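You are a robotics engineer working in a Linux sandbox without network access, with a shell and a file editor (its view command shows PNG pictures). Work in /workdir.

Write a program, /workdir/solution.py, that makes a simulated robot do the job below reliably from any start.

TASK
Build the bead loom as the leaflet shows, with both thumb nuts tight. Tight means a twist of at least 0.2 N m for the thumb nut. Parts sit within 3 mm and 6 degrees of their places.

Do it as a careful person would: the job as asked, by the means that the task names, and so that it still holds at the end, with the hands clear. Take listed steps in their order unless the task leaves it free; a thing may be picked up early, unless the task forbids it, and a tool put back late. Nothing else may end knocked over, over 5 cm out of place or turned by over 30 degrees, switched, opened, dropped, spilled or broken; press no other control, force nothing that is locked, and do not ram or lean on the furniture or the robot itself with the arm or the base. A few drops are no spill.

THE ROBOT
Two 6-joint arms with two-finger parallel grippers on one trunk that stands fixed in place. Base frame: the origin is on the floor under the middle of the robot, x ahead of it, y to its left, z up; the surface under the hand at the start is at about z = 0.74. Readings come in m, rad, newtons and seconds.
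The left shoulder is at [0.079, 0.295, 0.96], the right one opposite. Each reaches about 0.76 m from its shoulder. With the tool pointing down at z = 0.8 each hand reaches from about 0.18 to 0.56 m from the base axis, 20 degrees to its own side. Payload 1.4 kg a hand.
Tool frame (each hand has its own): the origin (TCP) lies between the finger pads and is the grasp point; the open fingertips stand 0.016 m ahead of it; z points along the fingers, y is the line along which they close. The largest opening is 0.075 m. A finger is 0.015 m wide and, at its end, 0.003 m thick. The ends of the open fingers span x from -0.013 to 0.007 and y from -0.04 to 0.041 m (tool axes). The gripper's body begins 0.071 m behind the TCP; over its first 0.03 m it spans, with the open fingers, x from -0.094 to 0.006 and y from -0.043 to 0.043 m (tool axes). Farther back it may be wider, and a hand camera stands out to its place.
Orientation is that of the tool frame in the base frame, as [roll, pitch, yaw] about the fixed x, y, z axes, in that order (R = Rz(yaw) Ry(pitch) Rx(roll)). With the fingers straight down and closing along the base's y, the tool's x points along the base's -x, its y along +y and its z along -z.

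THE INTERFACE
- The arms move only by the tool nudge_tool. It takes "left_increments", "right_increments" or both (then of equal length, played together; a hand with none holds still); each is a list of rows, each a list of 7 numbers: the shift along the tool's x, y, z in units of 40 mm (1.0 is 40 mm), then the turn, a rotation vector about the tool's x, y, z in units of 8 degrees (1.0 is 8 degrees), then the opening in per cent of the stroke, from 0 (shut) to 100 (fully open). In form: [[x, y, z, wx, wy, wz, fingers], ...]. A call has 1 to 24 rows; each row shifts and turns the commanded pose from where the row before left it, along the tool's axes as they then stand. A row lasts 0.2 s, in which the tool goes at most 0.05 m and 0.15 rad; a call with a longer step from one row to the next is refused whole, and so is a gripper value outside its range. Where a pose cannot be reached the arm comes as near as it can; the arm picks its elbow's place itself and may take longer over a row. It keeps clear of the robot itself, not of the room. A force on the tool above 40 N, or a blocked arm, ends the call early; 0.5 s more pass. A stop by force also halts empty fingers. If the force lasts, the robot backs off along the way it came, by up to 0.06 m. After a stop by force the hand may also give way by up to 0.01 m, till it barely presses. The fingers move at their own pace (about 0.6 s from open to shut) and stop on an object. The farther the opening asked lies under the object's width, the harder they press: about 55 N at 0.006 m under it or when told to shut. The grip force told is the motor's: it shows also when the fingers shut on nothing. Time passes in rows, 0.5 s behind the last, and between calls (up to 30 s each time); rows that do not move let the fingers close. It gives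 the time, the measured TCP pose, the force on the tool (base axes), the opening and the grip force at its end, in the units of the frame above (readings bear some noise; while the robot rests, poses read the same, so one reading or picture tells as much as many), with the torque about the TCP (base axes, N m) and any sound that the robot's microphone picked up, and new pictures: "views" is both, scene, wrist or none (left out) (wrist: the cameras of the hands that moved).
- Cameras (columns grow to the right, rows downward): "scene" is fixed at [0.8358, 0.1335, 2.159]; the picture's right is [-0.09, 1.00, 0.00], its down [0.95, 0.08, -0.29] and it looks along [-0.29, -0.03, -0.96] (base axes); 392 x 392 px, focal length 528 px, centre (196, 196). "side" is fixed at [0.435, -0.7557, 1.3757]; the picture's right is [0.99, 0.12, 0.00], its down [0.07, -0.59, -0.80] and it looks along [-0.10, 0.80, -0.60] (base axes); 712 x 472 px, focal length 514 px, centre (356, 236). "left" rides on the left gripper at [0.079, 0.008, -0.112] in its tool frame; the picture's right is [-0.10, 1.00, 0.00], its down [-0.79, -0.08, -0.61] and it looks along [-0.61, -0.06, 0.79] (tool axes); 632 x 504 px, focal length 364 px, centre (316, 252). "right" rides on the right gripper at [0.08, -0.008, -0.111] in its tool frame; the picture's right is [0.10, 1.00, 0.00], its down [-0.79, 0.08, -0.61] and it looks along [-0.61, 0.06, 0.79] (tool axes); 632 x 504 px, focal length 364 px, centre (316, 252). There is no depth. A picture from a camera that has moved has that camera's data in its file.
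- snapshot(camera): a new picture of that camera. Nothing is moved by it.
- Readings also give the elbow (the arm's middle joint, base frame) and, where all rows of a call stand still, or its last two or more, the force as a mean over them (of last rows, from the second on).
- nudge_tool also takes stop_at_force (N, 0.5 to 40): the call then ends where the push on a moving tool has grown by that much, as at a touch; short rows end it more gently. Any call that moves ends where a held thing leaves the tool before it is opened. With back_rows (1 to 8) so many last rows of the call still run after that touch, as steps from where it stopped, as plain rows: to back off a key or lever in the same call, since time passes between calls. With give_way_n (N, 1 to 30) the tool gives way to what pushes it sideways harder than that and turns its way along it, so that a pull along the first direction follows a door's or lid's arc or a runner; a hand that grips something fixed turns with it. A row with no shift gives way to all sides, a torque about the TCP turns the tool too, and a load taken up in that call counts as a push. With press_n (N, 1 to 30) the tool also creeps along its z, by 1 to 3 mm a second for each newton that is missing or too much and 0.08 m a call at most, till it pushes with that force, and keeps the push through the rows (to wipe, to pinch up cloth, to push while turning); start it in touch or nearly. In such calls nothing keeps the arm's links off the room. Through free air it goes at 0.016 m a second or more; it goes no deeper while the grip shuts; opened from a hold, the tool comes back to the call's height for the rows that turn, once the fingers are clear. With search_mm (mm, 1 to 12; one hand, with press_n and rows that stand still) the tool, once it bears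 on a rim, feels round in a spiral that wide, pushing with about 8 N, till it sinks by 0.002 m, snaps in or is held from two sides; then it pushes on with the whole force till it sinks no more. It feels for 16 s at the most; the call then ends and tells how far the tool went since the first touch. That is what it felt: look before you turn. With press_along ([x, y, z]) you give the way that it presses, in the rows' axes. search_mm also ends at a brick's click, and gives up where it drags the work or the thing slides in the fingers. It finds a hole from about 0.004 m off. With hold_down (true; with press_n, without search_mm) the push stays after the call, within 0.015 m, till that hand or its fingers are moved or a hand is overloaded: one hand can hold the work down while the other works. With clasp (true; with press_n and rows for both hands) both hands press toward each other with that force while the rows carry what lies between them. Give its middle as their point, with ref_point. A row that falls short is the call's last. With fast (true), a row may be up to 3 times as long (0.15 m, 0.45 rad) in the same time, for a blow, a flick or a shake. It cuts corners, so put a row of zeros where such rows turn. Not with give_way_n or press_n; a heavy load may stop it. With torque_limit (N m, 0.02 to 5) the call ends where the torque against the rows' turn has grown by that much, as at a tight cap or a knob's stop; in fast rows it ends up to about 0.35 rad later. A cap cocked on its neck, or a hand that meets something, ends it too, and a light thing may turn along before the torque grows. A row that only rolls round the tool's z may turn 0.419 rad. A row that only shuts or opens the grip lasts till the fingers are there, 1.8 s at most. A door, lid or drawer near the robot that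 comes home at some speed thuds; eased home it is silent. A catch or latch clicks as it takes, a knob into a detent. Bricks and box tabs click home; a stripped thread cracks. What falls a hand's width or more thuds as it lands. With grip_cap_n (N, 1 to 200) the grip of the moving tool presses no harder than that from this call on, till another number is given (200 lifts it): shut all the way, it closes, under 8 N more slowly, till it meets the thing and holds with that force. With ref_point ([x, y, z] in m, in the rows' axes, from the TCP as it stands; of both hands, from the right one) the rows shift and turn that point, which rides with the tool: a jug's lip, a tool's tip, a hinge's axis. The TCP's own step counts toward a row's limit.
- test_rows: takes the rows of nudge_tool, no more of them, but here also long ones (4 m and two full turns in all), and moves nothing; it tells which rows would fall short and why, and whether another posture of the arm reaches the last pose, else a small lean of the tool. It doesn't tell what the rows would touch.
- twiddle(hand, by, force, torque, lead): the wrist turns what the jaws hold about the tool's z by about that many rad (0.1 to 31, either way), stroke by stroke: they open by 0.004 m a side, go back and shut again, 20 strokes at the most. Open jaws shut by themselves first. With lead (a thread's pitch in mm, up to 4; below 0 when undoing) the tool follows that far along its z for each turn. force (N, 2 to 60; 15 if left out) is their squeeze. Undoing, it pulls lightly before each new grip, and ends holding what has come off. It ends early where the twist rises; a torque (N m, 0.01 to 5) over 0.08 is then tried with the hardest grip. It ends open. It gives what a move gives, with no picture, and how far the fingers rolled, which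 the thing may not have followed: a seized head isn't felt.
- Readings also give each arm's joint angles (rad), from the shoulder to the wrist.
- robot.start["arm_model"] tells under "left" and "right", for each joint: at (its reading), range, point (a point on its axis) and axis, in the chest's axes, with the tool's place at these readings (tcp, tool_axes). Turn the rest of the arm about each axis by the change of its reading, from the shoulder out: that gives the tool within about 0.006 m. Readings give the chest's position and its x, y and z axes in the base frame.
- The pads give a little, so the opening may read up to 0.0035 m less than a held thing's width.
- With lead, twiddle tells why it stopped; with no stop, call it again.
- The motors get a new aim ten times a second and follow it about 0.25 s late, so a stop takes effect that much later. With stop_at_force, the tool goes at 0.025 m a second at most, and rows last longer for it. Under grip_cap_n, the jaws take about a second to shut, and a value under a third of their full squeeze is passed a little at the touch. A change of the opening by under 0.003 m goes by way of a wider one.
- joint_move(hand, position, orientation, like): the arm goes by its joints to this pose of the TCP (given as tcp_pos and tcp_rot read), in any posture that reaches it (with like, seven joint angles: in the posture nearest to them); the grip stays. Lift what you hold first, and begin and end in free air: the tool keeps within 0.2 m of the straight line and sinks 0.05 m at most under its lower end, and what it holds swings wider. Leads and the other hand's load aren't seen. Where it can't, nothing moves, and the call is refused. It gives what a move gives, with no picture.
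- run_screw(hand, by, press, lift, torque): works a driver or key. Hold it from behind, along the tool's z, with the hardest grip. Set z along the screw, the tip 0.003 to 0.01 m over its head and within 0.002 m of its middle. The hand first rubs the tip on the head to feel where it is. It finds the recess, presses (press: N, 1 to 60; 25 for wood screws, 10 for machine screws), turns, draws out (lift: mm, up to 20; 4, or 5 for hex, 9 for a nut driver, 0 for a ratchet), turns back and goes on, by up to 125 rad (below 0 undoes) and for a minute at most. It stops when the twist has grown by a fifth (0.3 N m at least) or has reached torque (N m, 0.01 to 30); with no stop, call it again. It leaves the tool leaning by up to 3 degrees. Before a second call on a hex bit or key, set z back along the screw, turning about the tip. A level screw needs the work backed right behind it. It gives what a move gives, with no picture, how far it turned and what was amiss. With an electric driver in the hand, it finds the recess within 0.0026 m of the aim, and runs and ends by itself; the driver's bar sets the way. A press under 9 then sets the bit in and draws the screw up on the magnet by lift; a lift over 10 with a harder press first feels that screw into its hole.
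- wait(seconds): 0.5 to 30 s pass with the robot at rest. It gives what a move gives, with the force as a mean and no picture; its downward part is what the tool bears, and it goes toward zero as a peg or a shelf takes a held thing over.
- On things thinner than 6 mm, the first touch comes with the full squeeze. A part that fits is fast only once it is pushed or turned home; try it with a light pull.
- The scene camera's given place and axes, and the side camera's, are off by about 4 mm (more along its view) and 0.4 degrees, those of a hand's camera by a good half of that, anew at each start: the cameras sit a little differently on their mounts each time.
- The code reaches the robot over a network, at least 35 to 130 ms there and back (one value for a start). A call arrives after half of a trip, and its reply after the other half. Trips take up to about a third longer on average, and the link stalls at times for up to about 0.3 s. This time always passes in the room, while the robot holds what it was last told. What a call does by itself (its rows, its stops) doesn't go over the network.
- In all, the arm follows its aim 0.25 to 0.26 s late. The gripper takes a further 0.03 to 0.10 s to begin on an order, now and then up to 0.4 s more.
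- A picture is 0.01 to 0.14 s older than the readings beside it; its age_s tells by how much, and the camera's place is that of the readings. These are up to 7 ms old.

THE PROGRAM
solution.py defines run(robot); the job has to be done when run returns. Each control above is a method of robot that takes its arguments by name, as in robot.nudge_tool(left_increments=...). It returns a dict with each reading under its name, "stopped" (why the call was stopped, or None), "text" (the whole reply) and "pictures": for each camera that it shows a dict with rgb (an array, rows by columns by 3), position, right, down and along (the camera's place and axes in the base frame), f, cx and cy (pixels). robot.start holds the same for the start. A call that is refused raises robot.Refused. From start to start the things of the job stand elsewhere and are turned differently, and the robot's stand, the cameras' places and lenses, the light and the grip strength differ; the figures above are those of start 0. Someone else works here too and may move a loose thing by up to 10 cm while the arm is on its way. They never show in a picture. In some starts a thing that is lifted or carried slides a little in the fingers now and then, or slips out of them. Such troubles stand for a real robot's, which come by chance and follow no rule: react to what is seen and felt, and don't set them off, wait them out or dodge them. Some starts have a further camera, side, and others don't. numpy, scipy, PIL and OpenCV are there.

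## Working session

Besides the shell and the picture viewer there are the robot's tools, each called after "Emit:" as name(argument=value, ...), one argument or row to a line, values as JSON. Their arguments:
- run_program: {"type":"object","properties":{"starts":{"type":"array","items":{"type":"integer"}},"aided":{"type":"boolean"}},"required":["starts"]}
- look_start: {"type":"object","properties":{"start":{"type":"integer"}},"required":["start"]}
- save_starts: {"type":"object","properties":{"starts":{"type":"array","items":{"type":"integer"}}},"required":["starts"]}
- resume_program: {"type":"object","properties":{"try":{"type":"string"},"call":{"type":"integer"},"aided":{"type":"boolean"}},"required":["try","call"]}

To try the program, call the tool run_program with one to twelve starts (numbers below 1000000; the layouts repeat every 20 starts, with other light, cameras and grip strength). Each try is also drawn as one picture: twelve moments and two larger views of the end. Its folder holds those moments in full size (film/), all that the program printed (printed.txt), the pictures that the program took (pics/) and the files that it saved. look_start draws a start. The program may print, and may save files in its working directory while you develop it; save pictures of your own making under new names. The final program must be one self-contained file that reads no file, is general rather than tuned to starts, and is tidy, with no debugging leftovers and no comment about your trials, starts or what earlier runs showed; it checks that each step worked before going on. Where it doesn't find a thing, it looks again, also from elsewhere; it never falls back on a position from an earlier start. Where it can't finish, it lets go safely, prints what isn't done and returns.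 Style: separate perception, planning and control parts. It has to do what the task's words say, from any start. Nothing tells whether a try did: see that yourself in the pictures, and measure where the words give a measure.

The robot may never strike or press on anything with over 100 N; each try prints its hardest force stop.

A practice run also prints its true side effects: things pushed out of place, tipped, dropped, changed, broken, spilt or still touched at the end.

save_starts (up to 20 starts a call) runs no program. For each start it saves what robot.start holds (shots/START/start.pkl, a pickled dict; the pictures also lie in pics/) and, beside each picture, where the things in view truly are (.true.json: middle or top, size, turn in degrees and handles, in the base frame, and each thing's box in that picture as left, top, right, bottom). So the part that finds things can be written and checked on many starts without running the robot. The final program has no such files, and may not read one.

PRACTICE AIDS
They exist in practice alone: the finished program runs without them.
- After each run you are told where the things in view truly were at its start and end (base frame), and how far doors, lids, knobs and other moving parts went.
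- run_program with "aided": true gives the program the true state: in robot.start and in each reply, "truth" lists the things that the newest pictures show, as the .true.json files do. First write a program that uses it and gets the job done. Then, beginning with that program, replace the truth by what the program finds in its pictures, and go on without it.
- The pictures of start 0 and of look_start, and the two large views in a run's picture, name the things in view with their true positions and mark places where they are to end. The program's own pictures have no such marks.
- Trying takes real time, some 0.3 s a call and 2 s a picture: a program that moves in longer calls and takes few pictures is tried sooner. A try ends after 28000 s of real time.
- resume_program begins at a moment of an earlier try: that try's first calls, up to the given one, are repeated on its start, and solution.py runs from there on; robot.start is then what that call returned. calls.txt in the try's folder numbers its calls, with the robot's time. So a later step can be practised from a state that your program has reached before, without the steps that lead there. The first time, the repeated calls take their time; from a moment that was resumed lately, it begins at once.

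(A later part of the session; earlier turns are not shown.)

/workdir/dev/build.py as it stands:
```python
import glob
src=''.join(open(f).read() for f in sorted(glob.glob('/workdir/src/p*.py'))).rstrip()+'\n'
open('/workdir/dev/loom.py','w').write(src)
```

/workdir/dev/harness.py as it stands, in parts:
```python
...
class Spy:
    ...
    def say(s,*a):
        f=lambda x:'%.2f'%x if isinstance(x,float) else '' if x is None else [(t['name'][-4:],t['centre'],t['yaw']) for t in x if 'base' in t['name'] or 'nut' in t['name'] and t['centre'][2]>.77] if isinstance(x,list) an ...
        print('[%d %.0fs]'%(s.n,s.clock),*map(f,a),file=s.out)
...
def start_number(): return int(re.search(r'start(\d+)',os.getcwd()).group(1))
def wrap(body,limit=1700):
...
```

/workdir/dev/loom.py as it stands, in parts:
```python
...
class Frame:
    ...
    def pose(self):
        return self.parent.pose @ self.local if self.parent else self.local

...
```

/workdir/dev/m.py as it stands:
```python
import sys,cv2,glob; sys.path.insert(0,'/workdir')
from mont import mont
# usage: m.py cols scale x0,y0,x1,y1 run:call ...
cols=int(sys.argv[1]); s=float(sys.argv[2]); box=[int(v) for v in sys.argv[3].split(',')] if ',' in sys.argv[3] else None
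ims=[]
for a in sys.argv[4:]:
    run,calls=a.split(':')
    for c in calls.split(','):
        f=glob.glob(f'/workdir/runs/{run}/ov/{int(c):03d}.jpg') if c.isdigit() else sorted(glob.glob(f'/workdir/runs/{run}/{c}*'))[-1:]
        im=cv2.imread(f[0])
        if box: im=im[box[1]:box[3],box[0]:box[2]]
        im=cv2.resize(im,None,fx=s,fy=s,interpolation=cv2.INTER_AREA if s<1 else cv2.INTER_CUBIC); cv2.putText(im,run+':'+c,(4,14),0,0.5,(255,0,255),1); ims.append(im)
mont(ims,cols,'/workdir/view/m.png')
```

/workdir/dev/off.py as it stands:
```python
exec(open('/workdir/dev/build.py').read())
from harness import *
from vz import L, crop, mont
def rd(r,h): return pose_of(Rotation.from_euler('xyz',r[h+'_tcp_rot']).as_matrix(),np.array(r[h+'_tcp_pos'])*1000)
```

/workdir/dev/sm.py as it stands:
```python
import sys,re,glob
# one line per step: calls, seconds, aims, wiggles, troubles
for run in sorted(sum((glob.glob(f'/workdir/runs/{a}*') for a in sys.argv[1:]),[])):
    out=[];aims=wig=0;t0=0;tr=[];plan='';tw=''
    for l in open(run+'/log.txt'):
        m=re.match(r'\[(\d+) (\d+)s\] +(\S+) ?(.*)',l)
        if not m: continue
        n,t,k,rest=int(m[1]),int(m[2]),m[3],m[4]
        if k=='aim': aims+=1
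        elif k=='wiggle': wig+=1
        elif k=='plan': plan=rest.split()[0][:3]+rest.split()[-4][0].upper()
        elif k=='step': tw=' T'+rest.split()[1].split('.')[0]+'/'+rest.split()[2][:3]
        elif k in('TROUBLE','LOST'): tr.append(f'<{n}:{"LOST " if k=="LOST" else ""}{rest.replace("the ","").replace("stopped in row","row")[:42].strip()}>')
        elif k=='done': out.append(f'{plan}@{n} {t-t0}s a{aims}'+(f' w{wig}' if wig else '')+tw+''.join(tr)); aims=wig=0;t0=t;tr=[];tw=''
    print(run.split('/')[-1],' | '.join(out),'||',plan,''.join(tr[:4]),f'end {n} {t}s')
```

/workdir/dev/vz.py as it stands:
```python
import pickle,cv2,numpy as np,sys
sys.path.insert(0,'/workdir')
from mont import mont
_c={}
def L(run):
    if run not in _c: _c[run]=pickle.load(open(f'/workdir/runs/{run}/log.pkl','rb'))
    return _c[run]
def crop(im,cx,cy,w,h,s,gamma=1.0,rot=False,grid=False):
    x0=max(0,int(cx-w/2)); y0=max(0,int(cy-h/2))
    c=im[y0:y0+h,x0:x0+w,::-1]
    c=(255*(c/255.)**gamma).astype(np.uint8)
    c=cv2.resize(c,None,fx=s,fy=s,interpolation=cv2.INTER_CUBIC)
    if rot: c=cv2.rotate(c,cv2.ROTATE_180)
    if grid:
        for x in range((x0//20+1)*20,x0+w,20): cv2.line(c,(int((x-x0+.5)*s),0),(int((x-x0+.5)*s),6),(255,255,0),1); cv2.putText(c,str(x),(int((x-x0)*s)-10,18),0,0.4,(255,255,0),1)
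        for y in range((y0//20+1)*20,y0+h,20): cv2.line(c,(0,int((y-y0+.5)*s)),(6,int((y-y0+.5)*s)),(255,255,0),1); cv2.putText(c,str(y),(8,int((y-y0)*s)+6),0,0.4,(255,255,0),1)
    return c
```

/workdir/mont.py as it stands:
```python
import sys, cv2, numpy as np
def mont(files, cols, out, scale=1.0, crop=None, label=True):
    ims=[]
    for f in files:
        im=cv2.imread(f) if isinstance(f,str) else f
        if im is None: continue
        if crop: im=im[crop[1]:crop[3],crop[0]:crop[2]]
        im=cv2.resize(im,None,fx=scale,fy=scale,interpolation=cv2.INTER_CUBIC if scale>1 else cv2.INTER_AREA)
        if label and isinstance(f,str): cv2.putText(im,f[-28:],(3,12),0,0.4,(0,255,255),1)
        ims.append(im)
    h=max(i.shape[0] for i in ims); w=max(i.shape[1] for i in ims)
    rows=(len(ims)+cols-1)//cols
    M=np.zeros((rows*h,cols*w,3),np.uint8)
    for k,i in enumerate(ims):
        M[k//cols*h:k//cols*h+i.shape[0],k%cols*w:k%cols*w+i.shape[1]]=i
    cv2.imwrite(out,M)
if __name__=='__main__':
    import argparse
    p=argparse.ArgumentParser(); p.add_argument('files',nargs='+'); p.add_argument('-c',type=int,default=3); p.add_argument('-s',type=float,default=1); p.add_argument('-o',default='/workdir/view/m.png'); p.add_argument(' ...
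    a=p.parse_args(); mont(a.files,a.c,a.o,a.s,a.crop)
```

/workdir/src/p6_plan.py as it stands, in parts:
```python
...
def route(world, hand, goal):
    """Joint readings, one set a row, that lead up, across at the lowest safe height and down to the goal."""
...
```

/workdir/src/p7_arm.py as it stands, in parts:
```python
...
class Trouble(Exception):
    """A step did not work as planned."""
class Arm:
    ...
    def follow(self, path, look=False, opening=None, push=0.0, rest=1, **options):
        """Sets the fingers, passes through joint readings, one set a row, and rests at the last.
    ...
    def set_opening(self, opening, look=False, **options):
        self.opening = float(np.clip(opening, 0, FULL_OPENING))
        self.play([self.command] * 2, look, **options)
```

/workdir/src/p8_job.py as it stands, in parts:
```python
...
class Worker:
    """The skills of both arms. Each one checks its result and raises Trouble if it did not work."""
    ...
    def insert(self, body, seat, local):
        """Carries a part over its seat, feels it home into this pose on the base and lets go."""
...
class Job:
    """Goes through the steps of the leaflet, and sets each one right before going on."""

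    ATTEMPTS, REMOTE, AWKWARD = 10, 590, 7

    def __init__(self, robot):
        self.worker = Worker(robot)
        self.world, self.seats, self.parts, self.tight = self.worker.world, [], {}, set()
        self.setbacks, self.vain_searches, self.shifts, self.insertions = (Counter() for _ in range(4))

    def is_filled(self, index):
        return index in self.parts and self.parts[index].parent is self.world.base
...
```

```bash
cd /workdir; sed -i 's/ATTEMPTS, REMOTE, AWKWARD = 10, 590, 7/ATTEMPTS, REMOTE, AWKWARD = 10, 612, 7/' src/p8_job.py; sed -i 's/>590/>612/' dev/t10.py; cd dev; python t10.py 19
cat >> /workdir/dev/harness.py <<'EOF'
def inject(spy,plan):
    "dev only: plan = {(kind name, nth travel with it): fraction of the route}; opens the fingers there to practise finding fallen parts"
    travel=Worker.travel; count=Counter()
    def travel2(self,arm,goal,look=True):
        held=self.world.held(arm.hand)
        if held:
            count[held[0].kind.name]+=1; f=plan.get((held[0].kind.name,count[held[0].kind.name]))
            if f is not None:
                path=route(self.world,arm.hand,goal); arm.follow(path[:max(1,int(len(path)*f))])
                arm.set_opening(arm.hand.width+12); arm.set_opening(0); spy.say('INJECT',held[0].kind.name,held[0].pose[:3,3])
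                raise Trouble('the part left the hand')
        travel(self,arm,goal,look)
    Worker.travel=travel2
EOF
cat > /workdir/solution.py <<'EOF'
import sys; sys.path.insert(0,'/workdir/dev')
from harness import *
def body(spy):
    plan=json.load(open('/workdir/dev/inject.json')).get(str(start_number()),[])
    inject(spy,{(k,n):f for k,n,f in plan}); loom.run(spy)
run=wrap(body,2600)
EOF
echo '{}' > /workdir/dev/inject.json
```

```text
19 chL1.8 chR1.0 chR1.4 chR0.6 baL3.1 baR1.1 nuL0.1 [l20:160] nuR0.4 [r25:110] roL0.4 roR1.0 reL0.4 reR1.1 teR0.4 reL4.2 9s
```

```bash
cd /workdir; echo '{"23":[["cheek",2,0.45],["bar",1,0.7],["nut",1,0.5],["roller",1,0.5],["reed",1,0.7],["teal spool",1,0.5]], "28":[["cheek",1,0.8],["bar",2,0.4],["nut",2,0.85],["roller",2,0.8],["reed",1,0.4],["red spool",1,0.8]]}' > dev/inject.json; python dev/build.py
```

```text
(no output)
```

Emit:
run_program(
  starts=[42,53,23,28],
  aided=true,
)

```text
start 42: the program ran to its end; ended at 1236 s after 508 calls; force stops 0; side effects: none; picture: runs/022_start42/film.png
truly, at the start (base frame, m): loom base middle [0.56, -0.043, 0.766], turned 5.0 degrees; loom cheek middle [0.485, 0.21, 0.785], turned -28.0 degrees; loom cheek middle [0.462, 0.168, 0.785], turned -28.0 degrees; warp roller middle [0.535, 0.343, 0.76], turned -113.0 degrees; spring reed middle [0.516, 0.298, 0.76], turned -113.0 degrees; clamp bar middle [0.37, 0.298, 0.745], turned 8.0 degrees; teal thread spool middle [0.363, -0.225, 0.758], turned 133.0 degrees; loom cheek middle [0.466, -0.208, 0.785], turned 0.0 degrees; loom cheek middle [0.466, -0.256, 0.785], turned 0.0 degrees; warp roller middle [0.647, -0.214, 0.76], turned -77.0 degrees; spring reed middle [0.657, -0.261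, 0.76], turned -77.0 degrees; clamp bar middle [0.542, -0.292, 0.745], turned 1.0 degrees; red thread spool middle [0.639, 0.169, 0.758], turned 124.0 degrees; thumb nut middle [0.426, 0.339, 0.747], turned 163.0 degrees; thumb nut middle [0.469, -0.158, 0.747], turned 91.0 degrees; roller rest middle [0.526, 0.321, 0.751], turned -113.0 degrees
truly, at the end (base frame, m): loom base middle [0.483, 0.007, 0.766], turned 43.0 degrees; loom cheek middle [0.368, -0.038, 0.787], turned -137.0 degrees; loom cheek middle [0.538, 0.119, 0.787], turned 43.0 degrees; warp roller middle [0.59, 0.107, 0.792], turned -138.0 degrees; spring reed middle [0.564, 0.082, 0.819], turned -138.0 degrees; clamp bar middle [0.543, 0.063, 0.775], turned 43.0 degrees; teal thread spool middle [0.5, 0.023, 0.776], turned 115.0 degrees; loom cheek middle [0.428, -0.105, 0.787], turned -138.0 degrees; loom cheek middle [0.599, 0.052, 0.787], turned 43.0 degrees; warp roller middle [0.376, -0.092, 0.792], turned -137.0 degrees; spring reed middle [0.402, -0.067, 0.819], turned -138.0 degrees; clamp bar middle [0.423, -0.049, 0.775], turned 43.0 degrees; red thread spool middle [0.466, -0.009, 0.776], turned 137.0 degrees; thumb nut middle [0.543, 0.062, 0.787], turned 65.0 degrees; thumb nut middle [0.423, -0.049, 0.787], turned 130.0 degrees; roller rest middle [0.525, 0.32, 0.751], turned -113.0 degrees
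Setback: stopped in row 13 (right hand): the held thing left the tool; the commanded pose is now the measured one.
Setback: the base has moved.
Setback: the bar has moved.
Setback: the bar has moved.
The loom is built and both nuts are tight.

start 53: the program ran to its end; ended at 1087 s after 446 calls; force stops 0; side effects: none; picture: runs/022_start53/film.png
truly, at the start (base frame, m): loom base middle [0.511, 0.115, 0.766], turned -91.0 degrees; loom cheek middle [0.397, 0.428, 0.785], turned -4.0 degrees; loom cheek middle [0.394, 0.38, 0.785], turned -4.0 degrees; warp roller middle [0.589, 0.409, 0.76], turned -72.0 degrees; spring reed middle [0.604, 0.363, 0.76], turned -72.0 degrees; clamp bar middle [0.647, 0.571, 0.745], turned -150.0 degrees; teal thread spool middle [0.48, -0.295, 0.758], turned -134.0 degrees; loom cheek middle [0.427, -0.103, 0.785], turned -1.0 degrees; loom cheek middle [0.426, -0.151, 0.785], turned -1.0 degrees; warp roller middle [0.691, -0.078, 0.76], turned -117.0 degrees; spring reed middle [0.669, -0.121, 0.76], turned -117.0 degrees; clamp bar middle [0.373, 0.108, 0.745], turned -131.0 degrees; red thread spool middle [0.471, 0.589, 0.758], turned 116.0 degrees; thumb nut middle [0.632, 0.288, 0.747], turned -45.0 degrees; thumb nut middle [0.454, -0.222, 0.747], turned 88.0 degrees; cheek stand middle [0.405, 0.403, 0.748], turned -4.0 degrees
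truly, at the end (base frame, m): loom base middle [0.508, 0.116, 0.766], turned -92.0 degrees; loom cheek middle [0.549, -0.002, 0.787], turned -92.0 degrees; loom cheek middle [0.468, 0.233, 0.787], turned 88.0 degrees; warp roller middle [0.512, 0.262, 0.792], turned -92.0 degrees; spring reed middle [0.511, 0.226, 0.819], turned -92.0 degrees; clamp bar middle [0.506, 0.033, 0.775], turned -90.0 degrees; teal thread spool middle [0.509, 0.14, 0.776], turned -91.0 degrees; loom cheek middle [0.557, 0.23, 0.787], turned 88.0 degrees; loom cheek middle [0.459, 0.001, 0.787], turned -92.0 degrees; warp roller middle [0.503, -0.03, 0.792], turned -92.0 degrees; spring reed middle [0.503, 0.006, 0.819], turned -92.0 degrees; clamp bar middle [0.511, 0.197, 0.775], turned -92.0 degrees; red thread spool middle [0.507, 0.092, 0.776], turned 39.0 degrees; thumb nut middle [0.511, 0.198, 0.787], turned 173.0 degrees; thumb nut middle [0.505, 0.034, 0.787], turned 54.0 degrees; cheek stand middle [0.404, 0.403, 0.748], turned -4.0 degrees
Setback: the bar is not where it was.
The loom is built and both nuts are tight.

start 23: the program ran to its end; ended at 168 s after 74 calls; force stops 0; side effects: none; picture: runs/022_start23/film.png
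truly, at the start (base frame, m): loom base middle [0.515, 0.041, 0.766], turned -90.0 degrees; loom cheek middle [0.432, 0.337, 0.785], turned -10.0 degrees; loom cheek middle [0.424, 0.289, 0.785], turned -10.0 degrees; warp roller middle [0.621, 0.316, 0.76], turned -93.0 degrees; spring reed middle [0.619, 0.268, 0.76], turned -93.0 degrees; clamp bar middle [0.473, 0.463, 0.745], turned 150.0 degrees; teal thread spool middle [0.519, -0.406, 0.758], turned 138.0 degrees; loom cheek middle [0.403, -0.196, 0.785], turned 31.0 degrees; loom cheek middle [0.427, -0.237, 0.785], turned 31.0 degrees; warp roller middle [0.567, -0.237, 0.76], turned -64.0 degrees; spring reed middle [0.588, -0.281, 0.76], turned -64.0 degrees; clamp bar middle [0.385, -0.366, 0.745], turned -164.0 degrees; red thread spool middle [0.714, 0.409, 0.758], turned 160.0 degrees; thumb nut middle [0.319, 0.356, 0.747], turned 161.0 degrees; thumb nut middle [0.653, -0.077, 0.747], turned -160.0 degrees; cheek stand middle [0.423, -0.212, 0.748], turned 31.0 degrees
truly, at the end (base frame, m): loom base middle [0.515, 0.041, 0.766], turned -90.0 degrees; loom cheek middle [0.432, 0.337, 0.785], turned -10.0 degrees; loom cheek middle [0.424, 0.289, 0.785], turned -10.0 degrees; warp roller middle [0.621, 0.316, 0.76], turned -93.0 degrees; spring reed middle [0.619, 0.268, 0.76], turned -93.0 degrees; clamp bar middle [0.473, 0.463, 0.745], turned 150.0 degrees; teal thread spool middle [0.519, -0.406, 0.758], turned 138.0 degrees; loom cheek middle [0.56, 0.158, 0.787], turned 90.0 degrees; loom cheek middle [0.511, -0.205, 0.761], turned 39.0 degrees; warp roller middle [0.567, -0.237, 0.76], turned -64.0 degrees; spring reed middle [0.588, -0.281, 0.76], turned -64.0 degrees; clamp bar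 middle [0.385, -0.366, 0.745], turned -164.0 degrees; red thread spool middle [0.714, 0.409, 0.758], turned 160.0 degrees; thumb nut middle [0.319, 0.356, 0.747], turned 161.0 degrees; thumb nut middle [0.653, -0.077, 0.747], turned -160.0 degrees; cheek stand middle [0.437, 0.311, 0.748], turned -10.0 degrees
Setback: the left arm fell short.
Setback: the cheek is not where it was.
Setback: the cheek is not where it was.
Setback: the cheek is not where it was.
Setback: the cheek is not where it was.
Setback: the cheek is not where it was.
Setback: the cheek is not where it was.
Not done: cheek, cheek, cheek, bar, bar, nut, nut, roller, roller, reed, reed, teal spool, red spool

start 28: the program ran to its end; ended at 715 s after 277 calls; force stops 0; side effects: none; picture: runs/022_start28/film.png
truly, at the start (base frame, m): loom base middle [0.522, 0.033, 0.766], turned -89.0 degrees; loom cheek middle [0.422, 0.355, 0.785], turned -10.0 degrees; loom cheek middle [0.414, 0.308, 0.785], turned -10.0 degrees; warp roller middle [0.602, 0.322, 0.76], turned -122.0 degrees; spring reed middle [0.577, 0.281, 0.76], turned -122.0 degrees; clamp bar middle [0.342, 0.223, 0.745], turned -168.0 degrees; teal thread spool middle [0.542, -0.39, 0.758], turned 79.0 degrees; loom cheek middle [0.401, -0.215, 0.785], turned 25.0 degrees; loom cheek middle [0.421, -0.258, 0.785], turned 25.0 degrees; warp roller middle [0.605, -0.227, 0.76], turned -103.0 degrees; spring reed middle [0.594, -0.274, 0.76], turned -103.0 degrees; clamp bar middle [0.389, -0.342, 0.745], turned 95.0 degrees; red thread spool middle [0.539, 0.416, 0.758], turned 125.0 degrees; thumb nut middle [0.415, 0.207, 0.747], turned 99.0 degrees; thumb nut middle [0.395, 0.124, 0.747],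 turned -121.0 degrees; cheek stand middle [0.427, 0.33, 0.748], turned -10.0 degrees
truly, at the end (base frame, m): loom base middle [0.52, 0.033, 0.766], turned -90.0 degrees; loom cheek middle [0.475, 0.148, 0.787], turned 90.0 degrees; loom cheek middle [0.566, -0.083, 0.787], turned -90.0 degrees; warp roller middle [0.602, 0.322, 0.76], turned -122.0 degrees; spring reed middle [0.577, 0.281, 0.76], turned -122.0 degrees; clamp bar middle [0.52, 0.115, 0.775], turned -89.0 degrees; teal thread spool middle [0.542, -0.39, 0.758], turned 79.0 degrees; loom cheek middle [0.565, 0.149, 0.787], turned 90.0 degrees; loom cheek middle [0.476, -0.083, 0.787], turned -90.0 degrees; warp roller middle [0.605, -0.227, 0.76], turned -103.0 degrees; spring reed middle [0.594, -0.274, 0.76], turned -103.0 degrees; clamp bar middle [0.52, -0.05, 0.775], turned 90.0 degrees; red thread spool middle [0.539, 0.416, 0.758], turned 125.0 degrees; thumb nut middle [0.52, 0.115, 0.787], turned 51.0 degrees; thumb nut middle [0.547, -0.079, 0.765], turned -145.0 degrees; cheek stand middle [0.427, 0.33, 0.748], turned -10.0 degrees
Setback: the part left the hand.
Setback: the part left the hand.
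Setback: the part left the hand.
Setback: the nut is not where it was.
Setback: the nut cannot be brought to its place.
Setback: the nut cannot be brought to its place.
Setback: the nut cannot be brought to its place.
Setback: the nut cannot be brought to its place.
Setback: the nut cannot be brought to its place.
Setback: the nut cannot be brought to its place.
Setback: the nut cannot be brought to its place.
Setback: the nut cannot be brought to its place.
Not done: nut, roller, roller, reed, reed, teal spool, red spool
```

```bash
cd /workdir; python dev/sm.py 022; sed -n '/plan\|drag /,$p' runs/022_start42/log.txt | head -50 | cut -c1-200
```

```text
022_start23 cheL@40 107s a6 | cheL@55 31s a3<52:left arm fell short><53:cheek is not where it was> | cheL@62 10s a0<56:cheek is not where it was><60:cheek is not where it was> | cheL@69 10s a0<63:cheek is not where it was><67:cheek is not where it was> || cheL <70:cheek is not where it was> end 74 168s
022_start28 cheL@52 142s a7 w1<32:part left hand><32:LOST cheek [567.9 145.7 840. ]> | cheL@72 43s a5 | cheR@95 51s a6 w1 | cheR@116 50s a4 w2 | barL@136 44s a3 | barR@169 71s a4 w1<149:part left hand><149:LOST bar [ 437.  -310.3  880.9]> | nutL@250 225s a5 T57/0.0 || nutL <264:part left hand><264:LOST nut [522.8 -56.9 873.9]><269:LOST nut [ 420.7 -181.8  811.7]><269:nut is not where it was> end 277 715s
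022_start42 cheR@79 203s a12 w1<29:row 13 (right hand): held thing left tool;><33:base has moved> | cheL@100 47s a4 | cheR@121 48s a5 | cheL@140 42s a4 | barL@169 52s a4<143:bar has moved><147:bar has moved> | barR@189 43s a3 | nutL@286 258s a6 T57/-0. | nutR@370 230s a5 T58/0.0 | rolL@392 47s a6 | rolR@415 48s a5 | reeL@433 38s a3 | reeR@458 54s a8 | teaR@481 54s a5 w2 | redL@507 67s a3 || redL  end 508 1236s
022_start53 cheL@39 104s a4 | cheL@58 38s a4 | cheL@75 34s a3 | cheR@96 47s a3 w1 | barL@120 51s a2<100:LOST bar [371.3 106.9 740.1]><100:bar is not where it was> | barL@128 22s a2<127:LOST bar [588.8 540.5 740. ]> | barL@136 24s a1<135:LOST bar [535.8 516.6 740. ]> | barL@156 44s a3 w1 | nutL@243 234s a9 w1 T56/0.0 | nutR@329 245s a7 w1 T56/0.0 | rolL@346 33s a3 | rolR@363 38s a2 | reeL@383 43s a5 | reeR@401 36s a3 | teaR@423 44s a7 | redL@445 46s a3 || redL  end 446 1087s
[20 68s] drag right 5.12 [[  0.7   0.7   0.  499.3]
 [ -0.7   0.7  -0.  -25.9]]
[21 74s]    see r base 0.83/301 | bad:  | hand [-0.7 -1.1 -1.1]
[22 76s]    see r base 0.80/292 | bad:  | hand [ 0.2 -0.8 -0.2]
[22 76s] aim [0.5 0.9 3.7] 0.41
[23 78s]    see r base 0.80/296 | bad:  | hand [-0.1  0.  -0.1]
[23 78s] aim [-1.2  0.1  0.3] 0.12
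[24 80s]    see r base 0.80/327 | bad:  | hand [ 0.7 -1.1 -1. ]
[24 80s] at grasp [-0.8  0.8  1.3] [-0.8  0.8  1.3]
[27 86s] found base [549.2 -46.7 740. ] -8.50
[27 86s]    see r base 0.81/300 | bad:  | hand [0.9 0.1 1.7]
[27 86s] dragged [ 5.3 -7.6 -0.2 -0.  -0.   6.2] [('base', [0.55, -0.047, 0.766], -1.0)]
[28 89s] !! nudge_tool | stopped in row 13 (right hand): the held thing left the tool; the commanded pose is now the measured one
[29 90s] TROUBLE stopped in row 13 (right hand): the held thing left the tool; the commanded pose is now the measured one
[32 94s] drag right 2.52 [[  0.6   0.8   0.  488.3]
 [ -0.8   0.6  -0.  -29. ]]
[33 99s]    see r base 0.88/325 | bad:  | hand [ 1.   0.2 -0.6]
[33 99s] TROUBLE the base has moved
[36 103s] drag left 5.65 [[  0.7  -0.7  -0.  491.1]
 [  0.7   0.7  -0.    8.2]]
[41 118s]    see l base 0.90/290 | bad:  | hand [-1.7  0.9 -1.9]
[42 120s]    see l base 0.92/289 | bad:  | hand [ 1.3  1.5 -1.1]
[42 120s] aim [-2.9 -6.8  7.5] 1.16
[43 122s]    see l base 0.93/285 | bad:  | hand [ 0.4  0.3 -0.2]
[43 122s] aim [-5.9 -6.3  3. ] 0.77
[44 125s]    see l base 0.91/286 | bad:  | hand [-0.1 -0.5  0.2]
[44 125s] aim [-3.8 -7.3  4.2] 0.85
[45 127s]    see l base 0.93/289 | bad:  | hand [-0.2  0.3 -0.3]
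[45 127s] aim [-3.6 -6.7  6.5] 0.72
[46 130s]    see l base 0.93/286 | bad:  | hand [-0.1  0.  -0.1]
[46 130s] aim [-3.8 -6.3  5.1] 0.95
[47 132s]    see l base 0.88/317 | bad:  | hand [-1.  -1.1  1.2]
[48 133s]    see l base 0.87/319 | bad:  | hand [-0.2 -0.5  0.1]
[48 133s] at grasp [-4.1 -5.4  5.8] [-4.4 -5.1  4. ]
[51 138s] found base [519.6 -39.8 740. ] 4.86
[51 138s]    see l base 0.88/317 | bad:  | hand [1.4 0.8 0.3]
[51 138s] dragged [-5.1 -0.4 -0.4  0.  -0.  -1.5] [('base', [0.519, -0.037, 0.766], 5.0)]
[52 141s] found base [511.2 -28.  740. ] 14.41
[52 141s]    see l base 0.87/313 | bad:  | hand [ 0.6  0.6 -0.2]
[52 141s] dragged [-5.8 -0.5 -0.3 -0.   0.  -2.4] [('base', [0.51, -0.026, 0.766], 14.0)]
[53 143s] found base [501.8 -16.6 740. ] 24.21
[53 143s]    see l base 0.87/313 | bad:  | hand [ 0.   0.7 -0.6]
[53 143s] dragged [-7.3 -0.6  0.1 -0.2 -0.1 -2.9] [('base', [0.501, -0.016, 0.766], 23.0)]
[54 146s] found base [494.3  -4.9 740. ] 33.72
[54 146s]    see l base 0.89/312 | bad:  | hand [-0.5  0.1  0.2]
[54 146s] dragged [-7.9 -1.1  0.2 -0.2  0.  -3.3] [('base', [0.494, -0.006, 0.766], 33.0)]
[55 149s] found base [484.4   5.7 740. ] 43.33
[55 149s]    see l base 0.89/313 | bad:  | hand [-0.8 -0.1  0.2]
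[55 149s] dragged [-10.1  -0.3   0.3  -0.2   0.   -3.8] [('base', [0.485, 0.005, 0.766], 42.0)]
[58 153s]    see l base 0.91/289 | bad:  | hand [-0.4  0.7 -0.1]
```

```bash
cd /workdir; sed -n '/done 0/,$p' runs/022_start23/log.txt | head -60 | cut -c1-200; echo; grep -A14 INJECT runs/022_start28/log.txt | cut -c1-200
```

```text
[40 107s] done 0
[40 107s] plan cheek left 2.50 8 30
[42 113s]    see l stand - cheek 0.85/165 | bad:  | hand [ 0.  -0.4  0. ]
[43 115s]    see l stand - cheek 0.83/211 | bad:  | hand [-0.2  0.9 -0. ]
[43 115s] aim [ 1.  -1.9  4.7] 0.55
[44 117s]    see l stand - cheek 0.85/208 | bad:  | hand [ 0.1 -0.2 -0. ]
[44 117s] aim [ 0.2 -0.3  3.4] 0.47
[45 120s]    see l stand - cheek 0.84/218 | bad:  | hand [-0.2  0.  -0. ]
[45 120s] aim [-0.1 -0.1  0.8] 0.28
[46 122s]    see l stand 0.99/21 cheek 0.87/215 | bad:  | hand [ 0.3  1.1 -0.3]
[46 122s] at grasp [-0.1 -0.4  1. ] [-0.1 -0.4  1. ]
[49 126s]    see l cheek 0.89/226 | bad:  | hand [-0.1 -0.5  0.2]
[49 126s] in hand [ 0.2  0.3 -1.  -0.1 -0.1 -0.2] 29.20
[51 130s] !! nudge_tool | left hand out of reach, approached as far as the arm can: row 1 (row 1: the arm can't take that pose from this posture; short by 0.0 m and 0.052 rad)
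[52 131s] TROUBLE the left arm fell short
[53 135s]    see l base 0.90/193 cheek 0.20/241 | bad:  | hand [ 1.   0.1 -0.5]
[53 135s] TROUBLE the cheek is not where it was
[55 138s] done 1
[56 140s]    see l base 0.90/179 cheek 0.22/231 | bad:  | hand [0.7 0.5 0.2]
[56 140s] TROUBLE the cheek is not where it was
[60 145s]    see l base 0.90/173 cheek 0.24/231 | bad:  | hand [ 0.3 -0.8 -0.3]
[60 145s] TROUBLE the cheek is not where it was
[62 148s] done 1
[63 150s]    see l base 0.91/171 cheek 0.18/232 | bad:  | hand [-0.1 -0.2 -0.1]
[63 150s] TROUBLE the cheek is not where it was
[67 155s]    see l base 0.89/164 cheek 0.17/232 | bad:  | hand [ 0.3 -0.4 -0. ]
[67 155s] TROUBLE the cheek is not where it was
[69 158s] done 1
[70 159s]    see l base 0.88/164 cheek 0.15/232 | bad:  | hand [-0.2  0.3 -0.1]
[70 159s] TROUBLE the cheek is not where it was
[74 168s] cpu 19.39

[32 93s] INJECT cheek [567.9 145.7 840. ]
[32 93s] TROUBLE the part left the hand
[32 93s] LOST cheek [567.9 145.7 840. ]
[34 96s]    see l  | bad:  | hand [-2.2 -0.6 -0.3]
[34 96s] plan cheek left 0.51 8 30
[35 111s]    see l cheek 0.83/251 | bad:  | hand [-1.3  0.1 -2.9]
[36 113s]    see l cheek 0.82/286 | bad:  | hand [-1.2  0.1 -0.5]
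[36 113s] aim [ 2.2 -0.6  0. ] 0.36
[37 115s]    see l cheek 0.83/286 | bad:  | hand [-0.1 -0.3 -0.1]
[37 115s] aim [ 1. -1.  2.] 0.36
[38 117s]    see l cheek 0.82/283 | bad:  | hand [-0.2 -0.3  0.6]
[38 117s] at grasp [ 0.3 -0.6 -1. ] [ 0.3 -0.6 -1. ]
[41 121s]    see l cheek 0.80/259 | bad:  | hand [-0.8 -0.4  0.2]
[41 121s] in hand [ 0.7  1.2  1.   0.3 -0.7 -0.1] 29.40
[43 123s]    see l base 0.81/147 cheek 0.81/259 | bad:  | hand [-1.9 -0.9 -1. ]
--
[149 355s] INJECT bar [ 437.  -310.3  880.9]
[149 355s] TROUBLE the part left the hand
[149 355s] LOST bar [ 437.  -310.3  880.9]
[151 360s]    see r  | bad:  | hand [-0.2  0.5 -0.1]
[151 360s] found bar [ 436.5 -323.   740.3] 37.65
[151 360s] plan bar right 1.30 8 22
[153 369s]    see r bar 0.96/127 | bad:  | hand [-0.3 -0.4  0.3]
[154 371s]    see r bar 0.97/127 | bad:  | hand [-0.3 -0.   0. ]
[154 371s] aim [-0.4  1.2  0.1] 0.24
[155 373s]    see r bar 0.96/127 | bad:  | hand [0.1 0.4 0.3]
[155 373s] at grasp [-0.4  1.2 -0.4] [-0.4  1.2 -0.4]
[158 377s]    see r bar 0.95/86 | bad:  | hand [-0.3 -0.2 -0.2]
[158 377s] in hand [-0.6  0.1  0.4 -0.1 -0.1  0.1] 20.50
[161 384s]    see r base 0.88/205 bar 0.85/87 | bad:  | hand [ 0.9 -0.7 -0.1]
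[162 386s]    see r base 0.92/135 bar 0.79/87 | bad:  | hand [-0.9  0.1 -0.2]
--
[264 656s] INJECT nut [522.8 -56.9 873.9]
[264 656s] TROUBLE the part left the hand
[264 656s] LOST nut [522.8 -56.9 873.9]
[268 669s]    see l  | bad: reed 0.41/15 | hand [0.2 0.4 0.6]
[268 669s] plan nut left 2.11 8 26
[269 677s]    see l nut 0.25/79 | bad:  | hand [ 4.  -0.   0.1]
[269 677s] LOST nut [ 420.7 -181.8  811.7]
[269 677s] TROUBLE the nut is not where it was
[276 695s]    see r  | bad:  | hand [-0.4 -0.2 -0.2]
[276 695s] TROUBLE the nut cannot be brought to its place
[276 695s] TROUBLE the nut cannot be brought to its place
[276 695s] TROUBLE the nut cannot be brought to its place
[276 695s] TROUBLE the nut cannot be brought to its place
[276 695s] TROUBLE the nut cannot be brought to its place
[276 695s] TROUBLE the nut cannot be brought to its place
```

```bash
cd /workdir; python dev/m.py 3 0.65 - 022_start42:24,27,33,143,147 022_start53:100; sed -n '/done 3/,/done 4/p' runs/022_start42/log.txt | head -24 | cut -c1-170; sed -n '/done 3/,/in hand/p' runs/022_start53/log.txt | head -24 | cut -c1-170; cd dev; python - <<'EOF'
from off import *
lg=L('022_start23'); np.set_printoptions(precision=3)
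for n,name,k,r in lg['calls'][48:53]:
    print(n,name,len(k.get('left_increments',[])),r['left_joint angles'] if 'left_joint angles' in r else [x for x in r if 'joint' in x],r['left_width'])
for m in lg['moves']:
    if m[0]==50: print(m[5][-3:],m[6])
EOF
```

```text
[140 340s] done 3
[140 340s] plan bar left 1.56 8 22
[143 348s]    see l bar 0.97/127 | bad:  | hand [ 0.6 -0.2  0.8]
[143 348s] TROUBLE the bar has moved
[146 352s] plan bar left 1.78 8 22
[147 354s]    see l bar 0.60/127 | bad:  | hand [-0.3  0.1 -0.1]
[147 354s] TROUBLE the bar has moved
[150 358s] plan bar left 1.80 8 22
[152 361s]    see l bar 0.98/127 | bad:  | hand [ 0.6 -0.4 -0.1]
[153 364s]    see l bar 0.98/127 | bad:  | hand [-0.1  0.3 -0.4]
[153 364s] aim [-3.9  0.4 -2.2] 0.53
[154 366s]    see l bar 0.96/127 | bad:  | hand [-0.  -0.1 -0.1]
[154 366s] aim [-0.1  0.4 -0.1] 0.18
[155 367s]    see l bar 0.96/127 | bad:  | hand [0.2 0.2 0.1]
[155 367s] at grasp [ 0.6 -0.5  0.4] [ 0.6 -0.5  0.4]
[158 372s]    see l bar 0.96/87 | bad:  | hand [-0.5 -0.5 -0.2]
[158 372s] in hand [ 1.1  0.1 -0.1  0.1  0.1  0.2] 20.80
[161 379s]    see l base 0.84/227 bar 0.89/87 | bad:  | hand [-0.1  0.  -0. ]
[162 382s]    see l base 0.88/146 bar 0.87/87 | bad:  | hand [-0.1 -0.3 -0.1]
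[162 382s] aim [-1.3  0.1  1.8] 0.39
[163 384s]    see l base 0.90/143 bar 0.88/87 | bad:  | hand [ 0.  -0.2  0. ]
[163 384s] aim [-0.6  0.7  1.3] 0.34
[164 385s]    see l base 0.87/154 bar 0.77/87 | bad:  | hand [ 0.   0.7 -0.2]
[164 385s] at [ 0.  -0.8 17.4 -0.  -0.1  0. ]
[96 223s] done 3
[96 223s] plan bar left 0.22 8 22
[100 236s]    see l bar 0.10/127 | bad:  | hand [0.8 1.2 0. ]
[100 236s] LOST bar [371.3 106.9 740.1]
[100 236s] TROUBLE the bar is not where it was
[105 244s]    see l  | bad:  | hand [-0.4  0.   0. ]
[105 244s] plan bar left 0.39 8 22
[106 249s]    see l bar 0.98/127 | bad:  | hand [-0.1 -0.1 -0.7]
[107 252s]    see l bar 0.97/127 | bad:  | hand [-0.1  0.1 -0.7]
[107 252s] aim [-1.1  0.7 -0.4] 0.57
[108 254s]    see l bar 0.96/127 | bad:  | hand [-0.  -0.4 -0.3]
[108 254s] at grasp [-1.3  0.2 -0.9] [-1.3  0.2 -0.9]
[111 258s]    see l bar 0.94/82 | bad:  | hand [-0.3 -0.3 -0.5]
[111 258s] in hand [-0.9  0.   0.9 -0.1  0.4  0.2] 20.40
49 nudge_tool 6 [0.951, 1.044, 0.0, 1.005, 0.257, 1.51, -0.023] 0.0292
50 nudge_tool 10 [0.81, 0.784, 0.0, 1.19, 0.347, 1.614, 0.065] 0.0292
51 nudge_tool 2 [0.81, 0.787, 0.0, 1.189, 0.349, 1.613, 0.065] 0.0414
52 joint_move 0 [0.81, 0.787, 0.0, 1.189, 0.349, 1.613, 0.065] 0.0414
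53 nudge_tool 17 [0.443, 0.344, 0.0, 2.192, -0.147, 1.911, 0.307] 0.0414
[[0.847 0.805 1.121 0.341 1.596 0.049]
 [0.808 0.747 1.217 0.309 1.628 0.075]
 [0.808 0.747 1.217 0.309 1.628 0.075]] [0.81  0.785 1.189 0.349 1.615 0.065]
```

View /workdir/view/m.png

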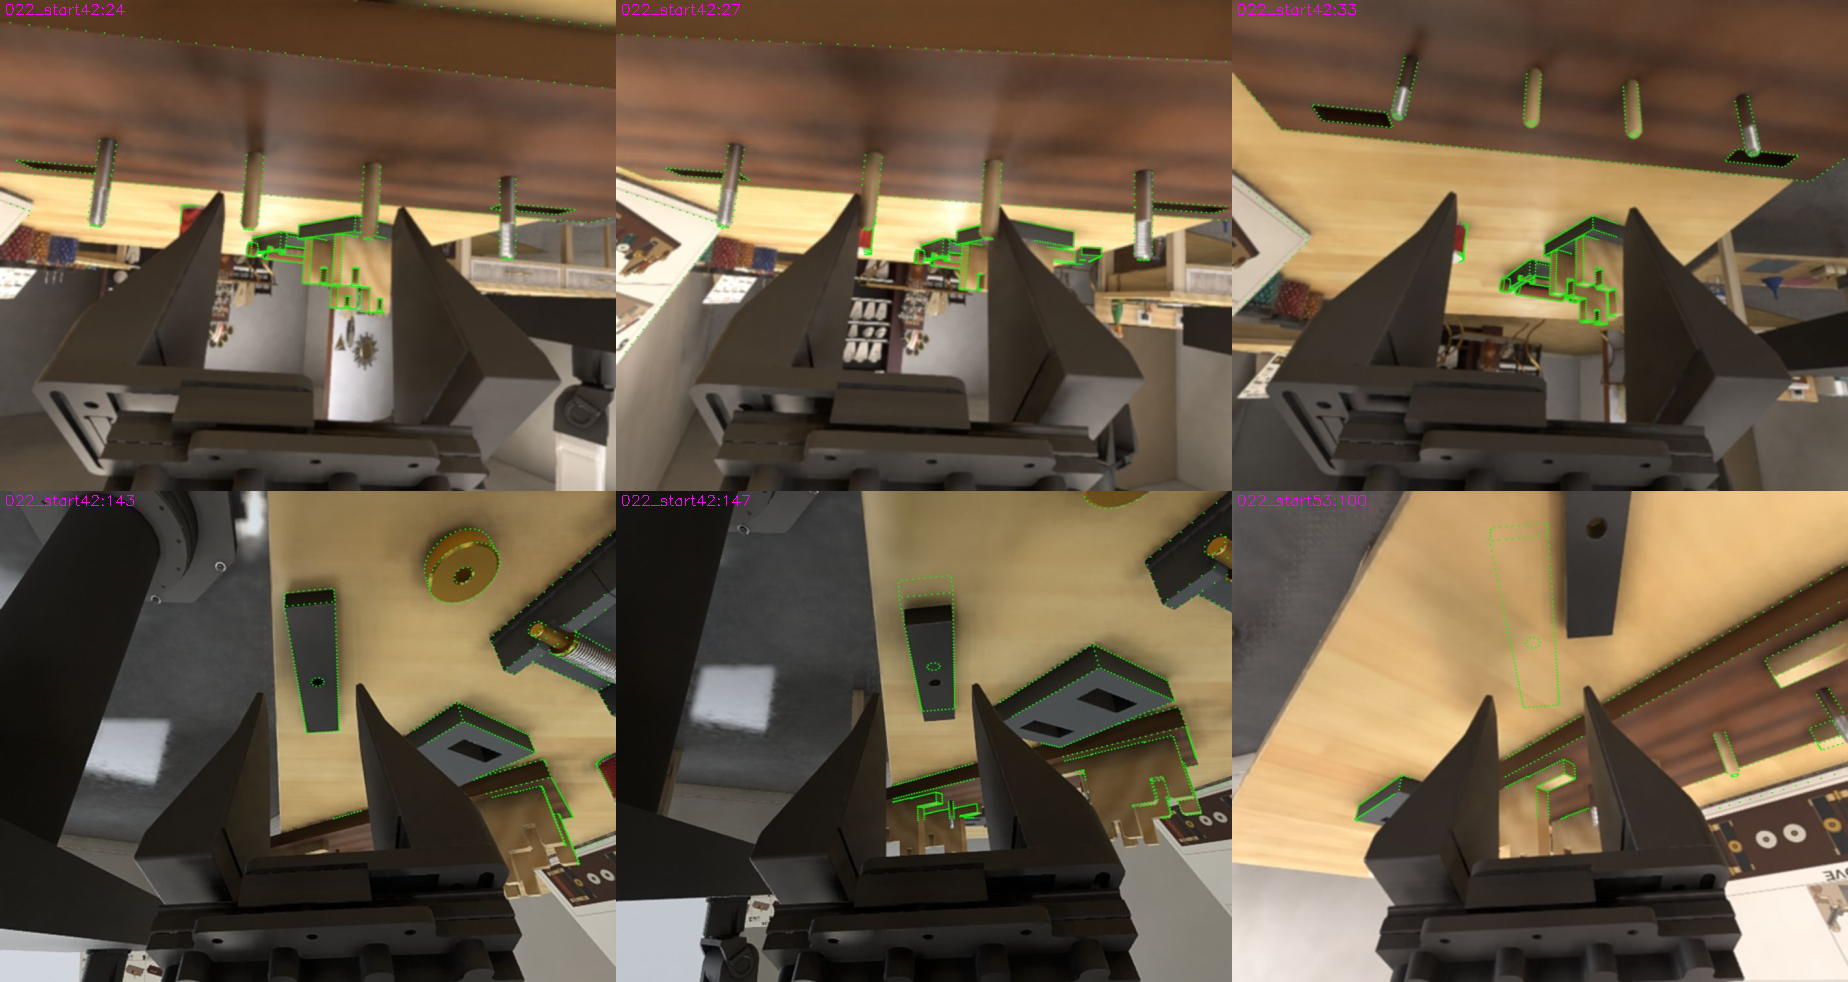

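```bash
cd /workdir/dev; python - <<'EOF'
from off import *
for run,lo,hi in(('022_start42',0,156),('022_start53',0,108)):
    lg=L(run); last=None
    est={v[0]:[M[:2,3] for k,M in v[6] if k=='bar'] for v in lg['views']}
    for n,name,k,r in lg['calls'][lo:hi]:
        t=[(x['centre'][:2],x['yaw']) for x in r.get('truth') or [] if 'bar' in x['name'] and x['centre'][1]>0]
        e=[p for p in est.get(n,[]) if p[1]>0]
        if t and (t!=last or n>138): print(run,n,t,e); last=t
EOF
```

```text
022_start42 1 [([0.37, 0.298], 8.0)] []
022_start42 139 [([0.37, 0.298], 8.0)] []
022_start42 140 [([0.37, 0.298], 8.0)] [array([370.9, 297.2])]
022_start42 141 [([0.37, 0.298], 8.0)] []
022_start42 142 [([0.37, 0.298], 8.0)] []
022_start42 143 [([0.376, 0.262], 8.0)] [array([375.3, 269.8])]
022_start42 144 [([0.382, 0.22], 8.0)] []
022_start42 145 [([0.382, 0.22], 8.0)] []
022_start42 146 [([0.382, 0.22], 8.0)] []
022_start42 147 [([0.382, 0.22], 8.0)] [array([380.6, 235.5])]
022_start42 148 [([0.382, 0.22], 8.0)] []
022_start42 149 [([0.382, 0.22], 8.0)] []
022_start42 150 [([0.382, 0.22], 8.0)] []
022_start42 151 [([0.382, 0.22], 8.0)] []
022_start42 152 [([0.382, 0.22], 8.0)] [array([382.8, 219.1])]
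022_start42 153 [([0.382, 0.22], 8.0)] [array([382.7, 219.2])]
022_start42 154 [([0.382, 0.22], 8.0)] [array([382.7, 219.2])]
022_start42 155 [([0.382, 0.22], 8.0)] [array([382.7, 219.2])]
022_start42 156 [([0.382, 0.22], 8.0)] []
022_start53 1 [([0.647, 0.571], -150.0), ([0.373, 0.108], -131.0)] []
022_start53 100 [([0.647, 0.571], -150.0), ([0.353, 0.166], -132.0)] [array([371.3, 106.9]), array([646.6, 569.9])]
022_start53 101 [([0.647, 0.571], -150.0), ([0.35, 0.173], -132.0)] []
```

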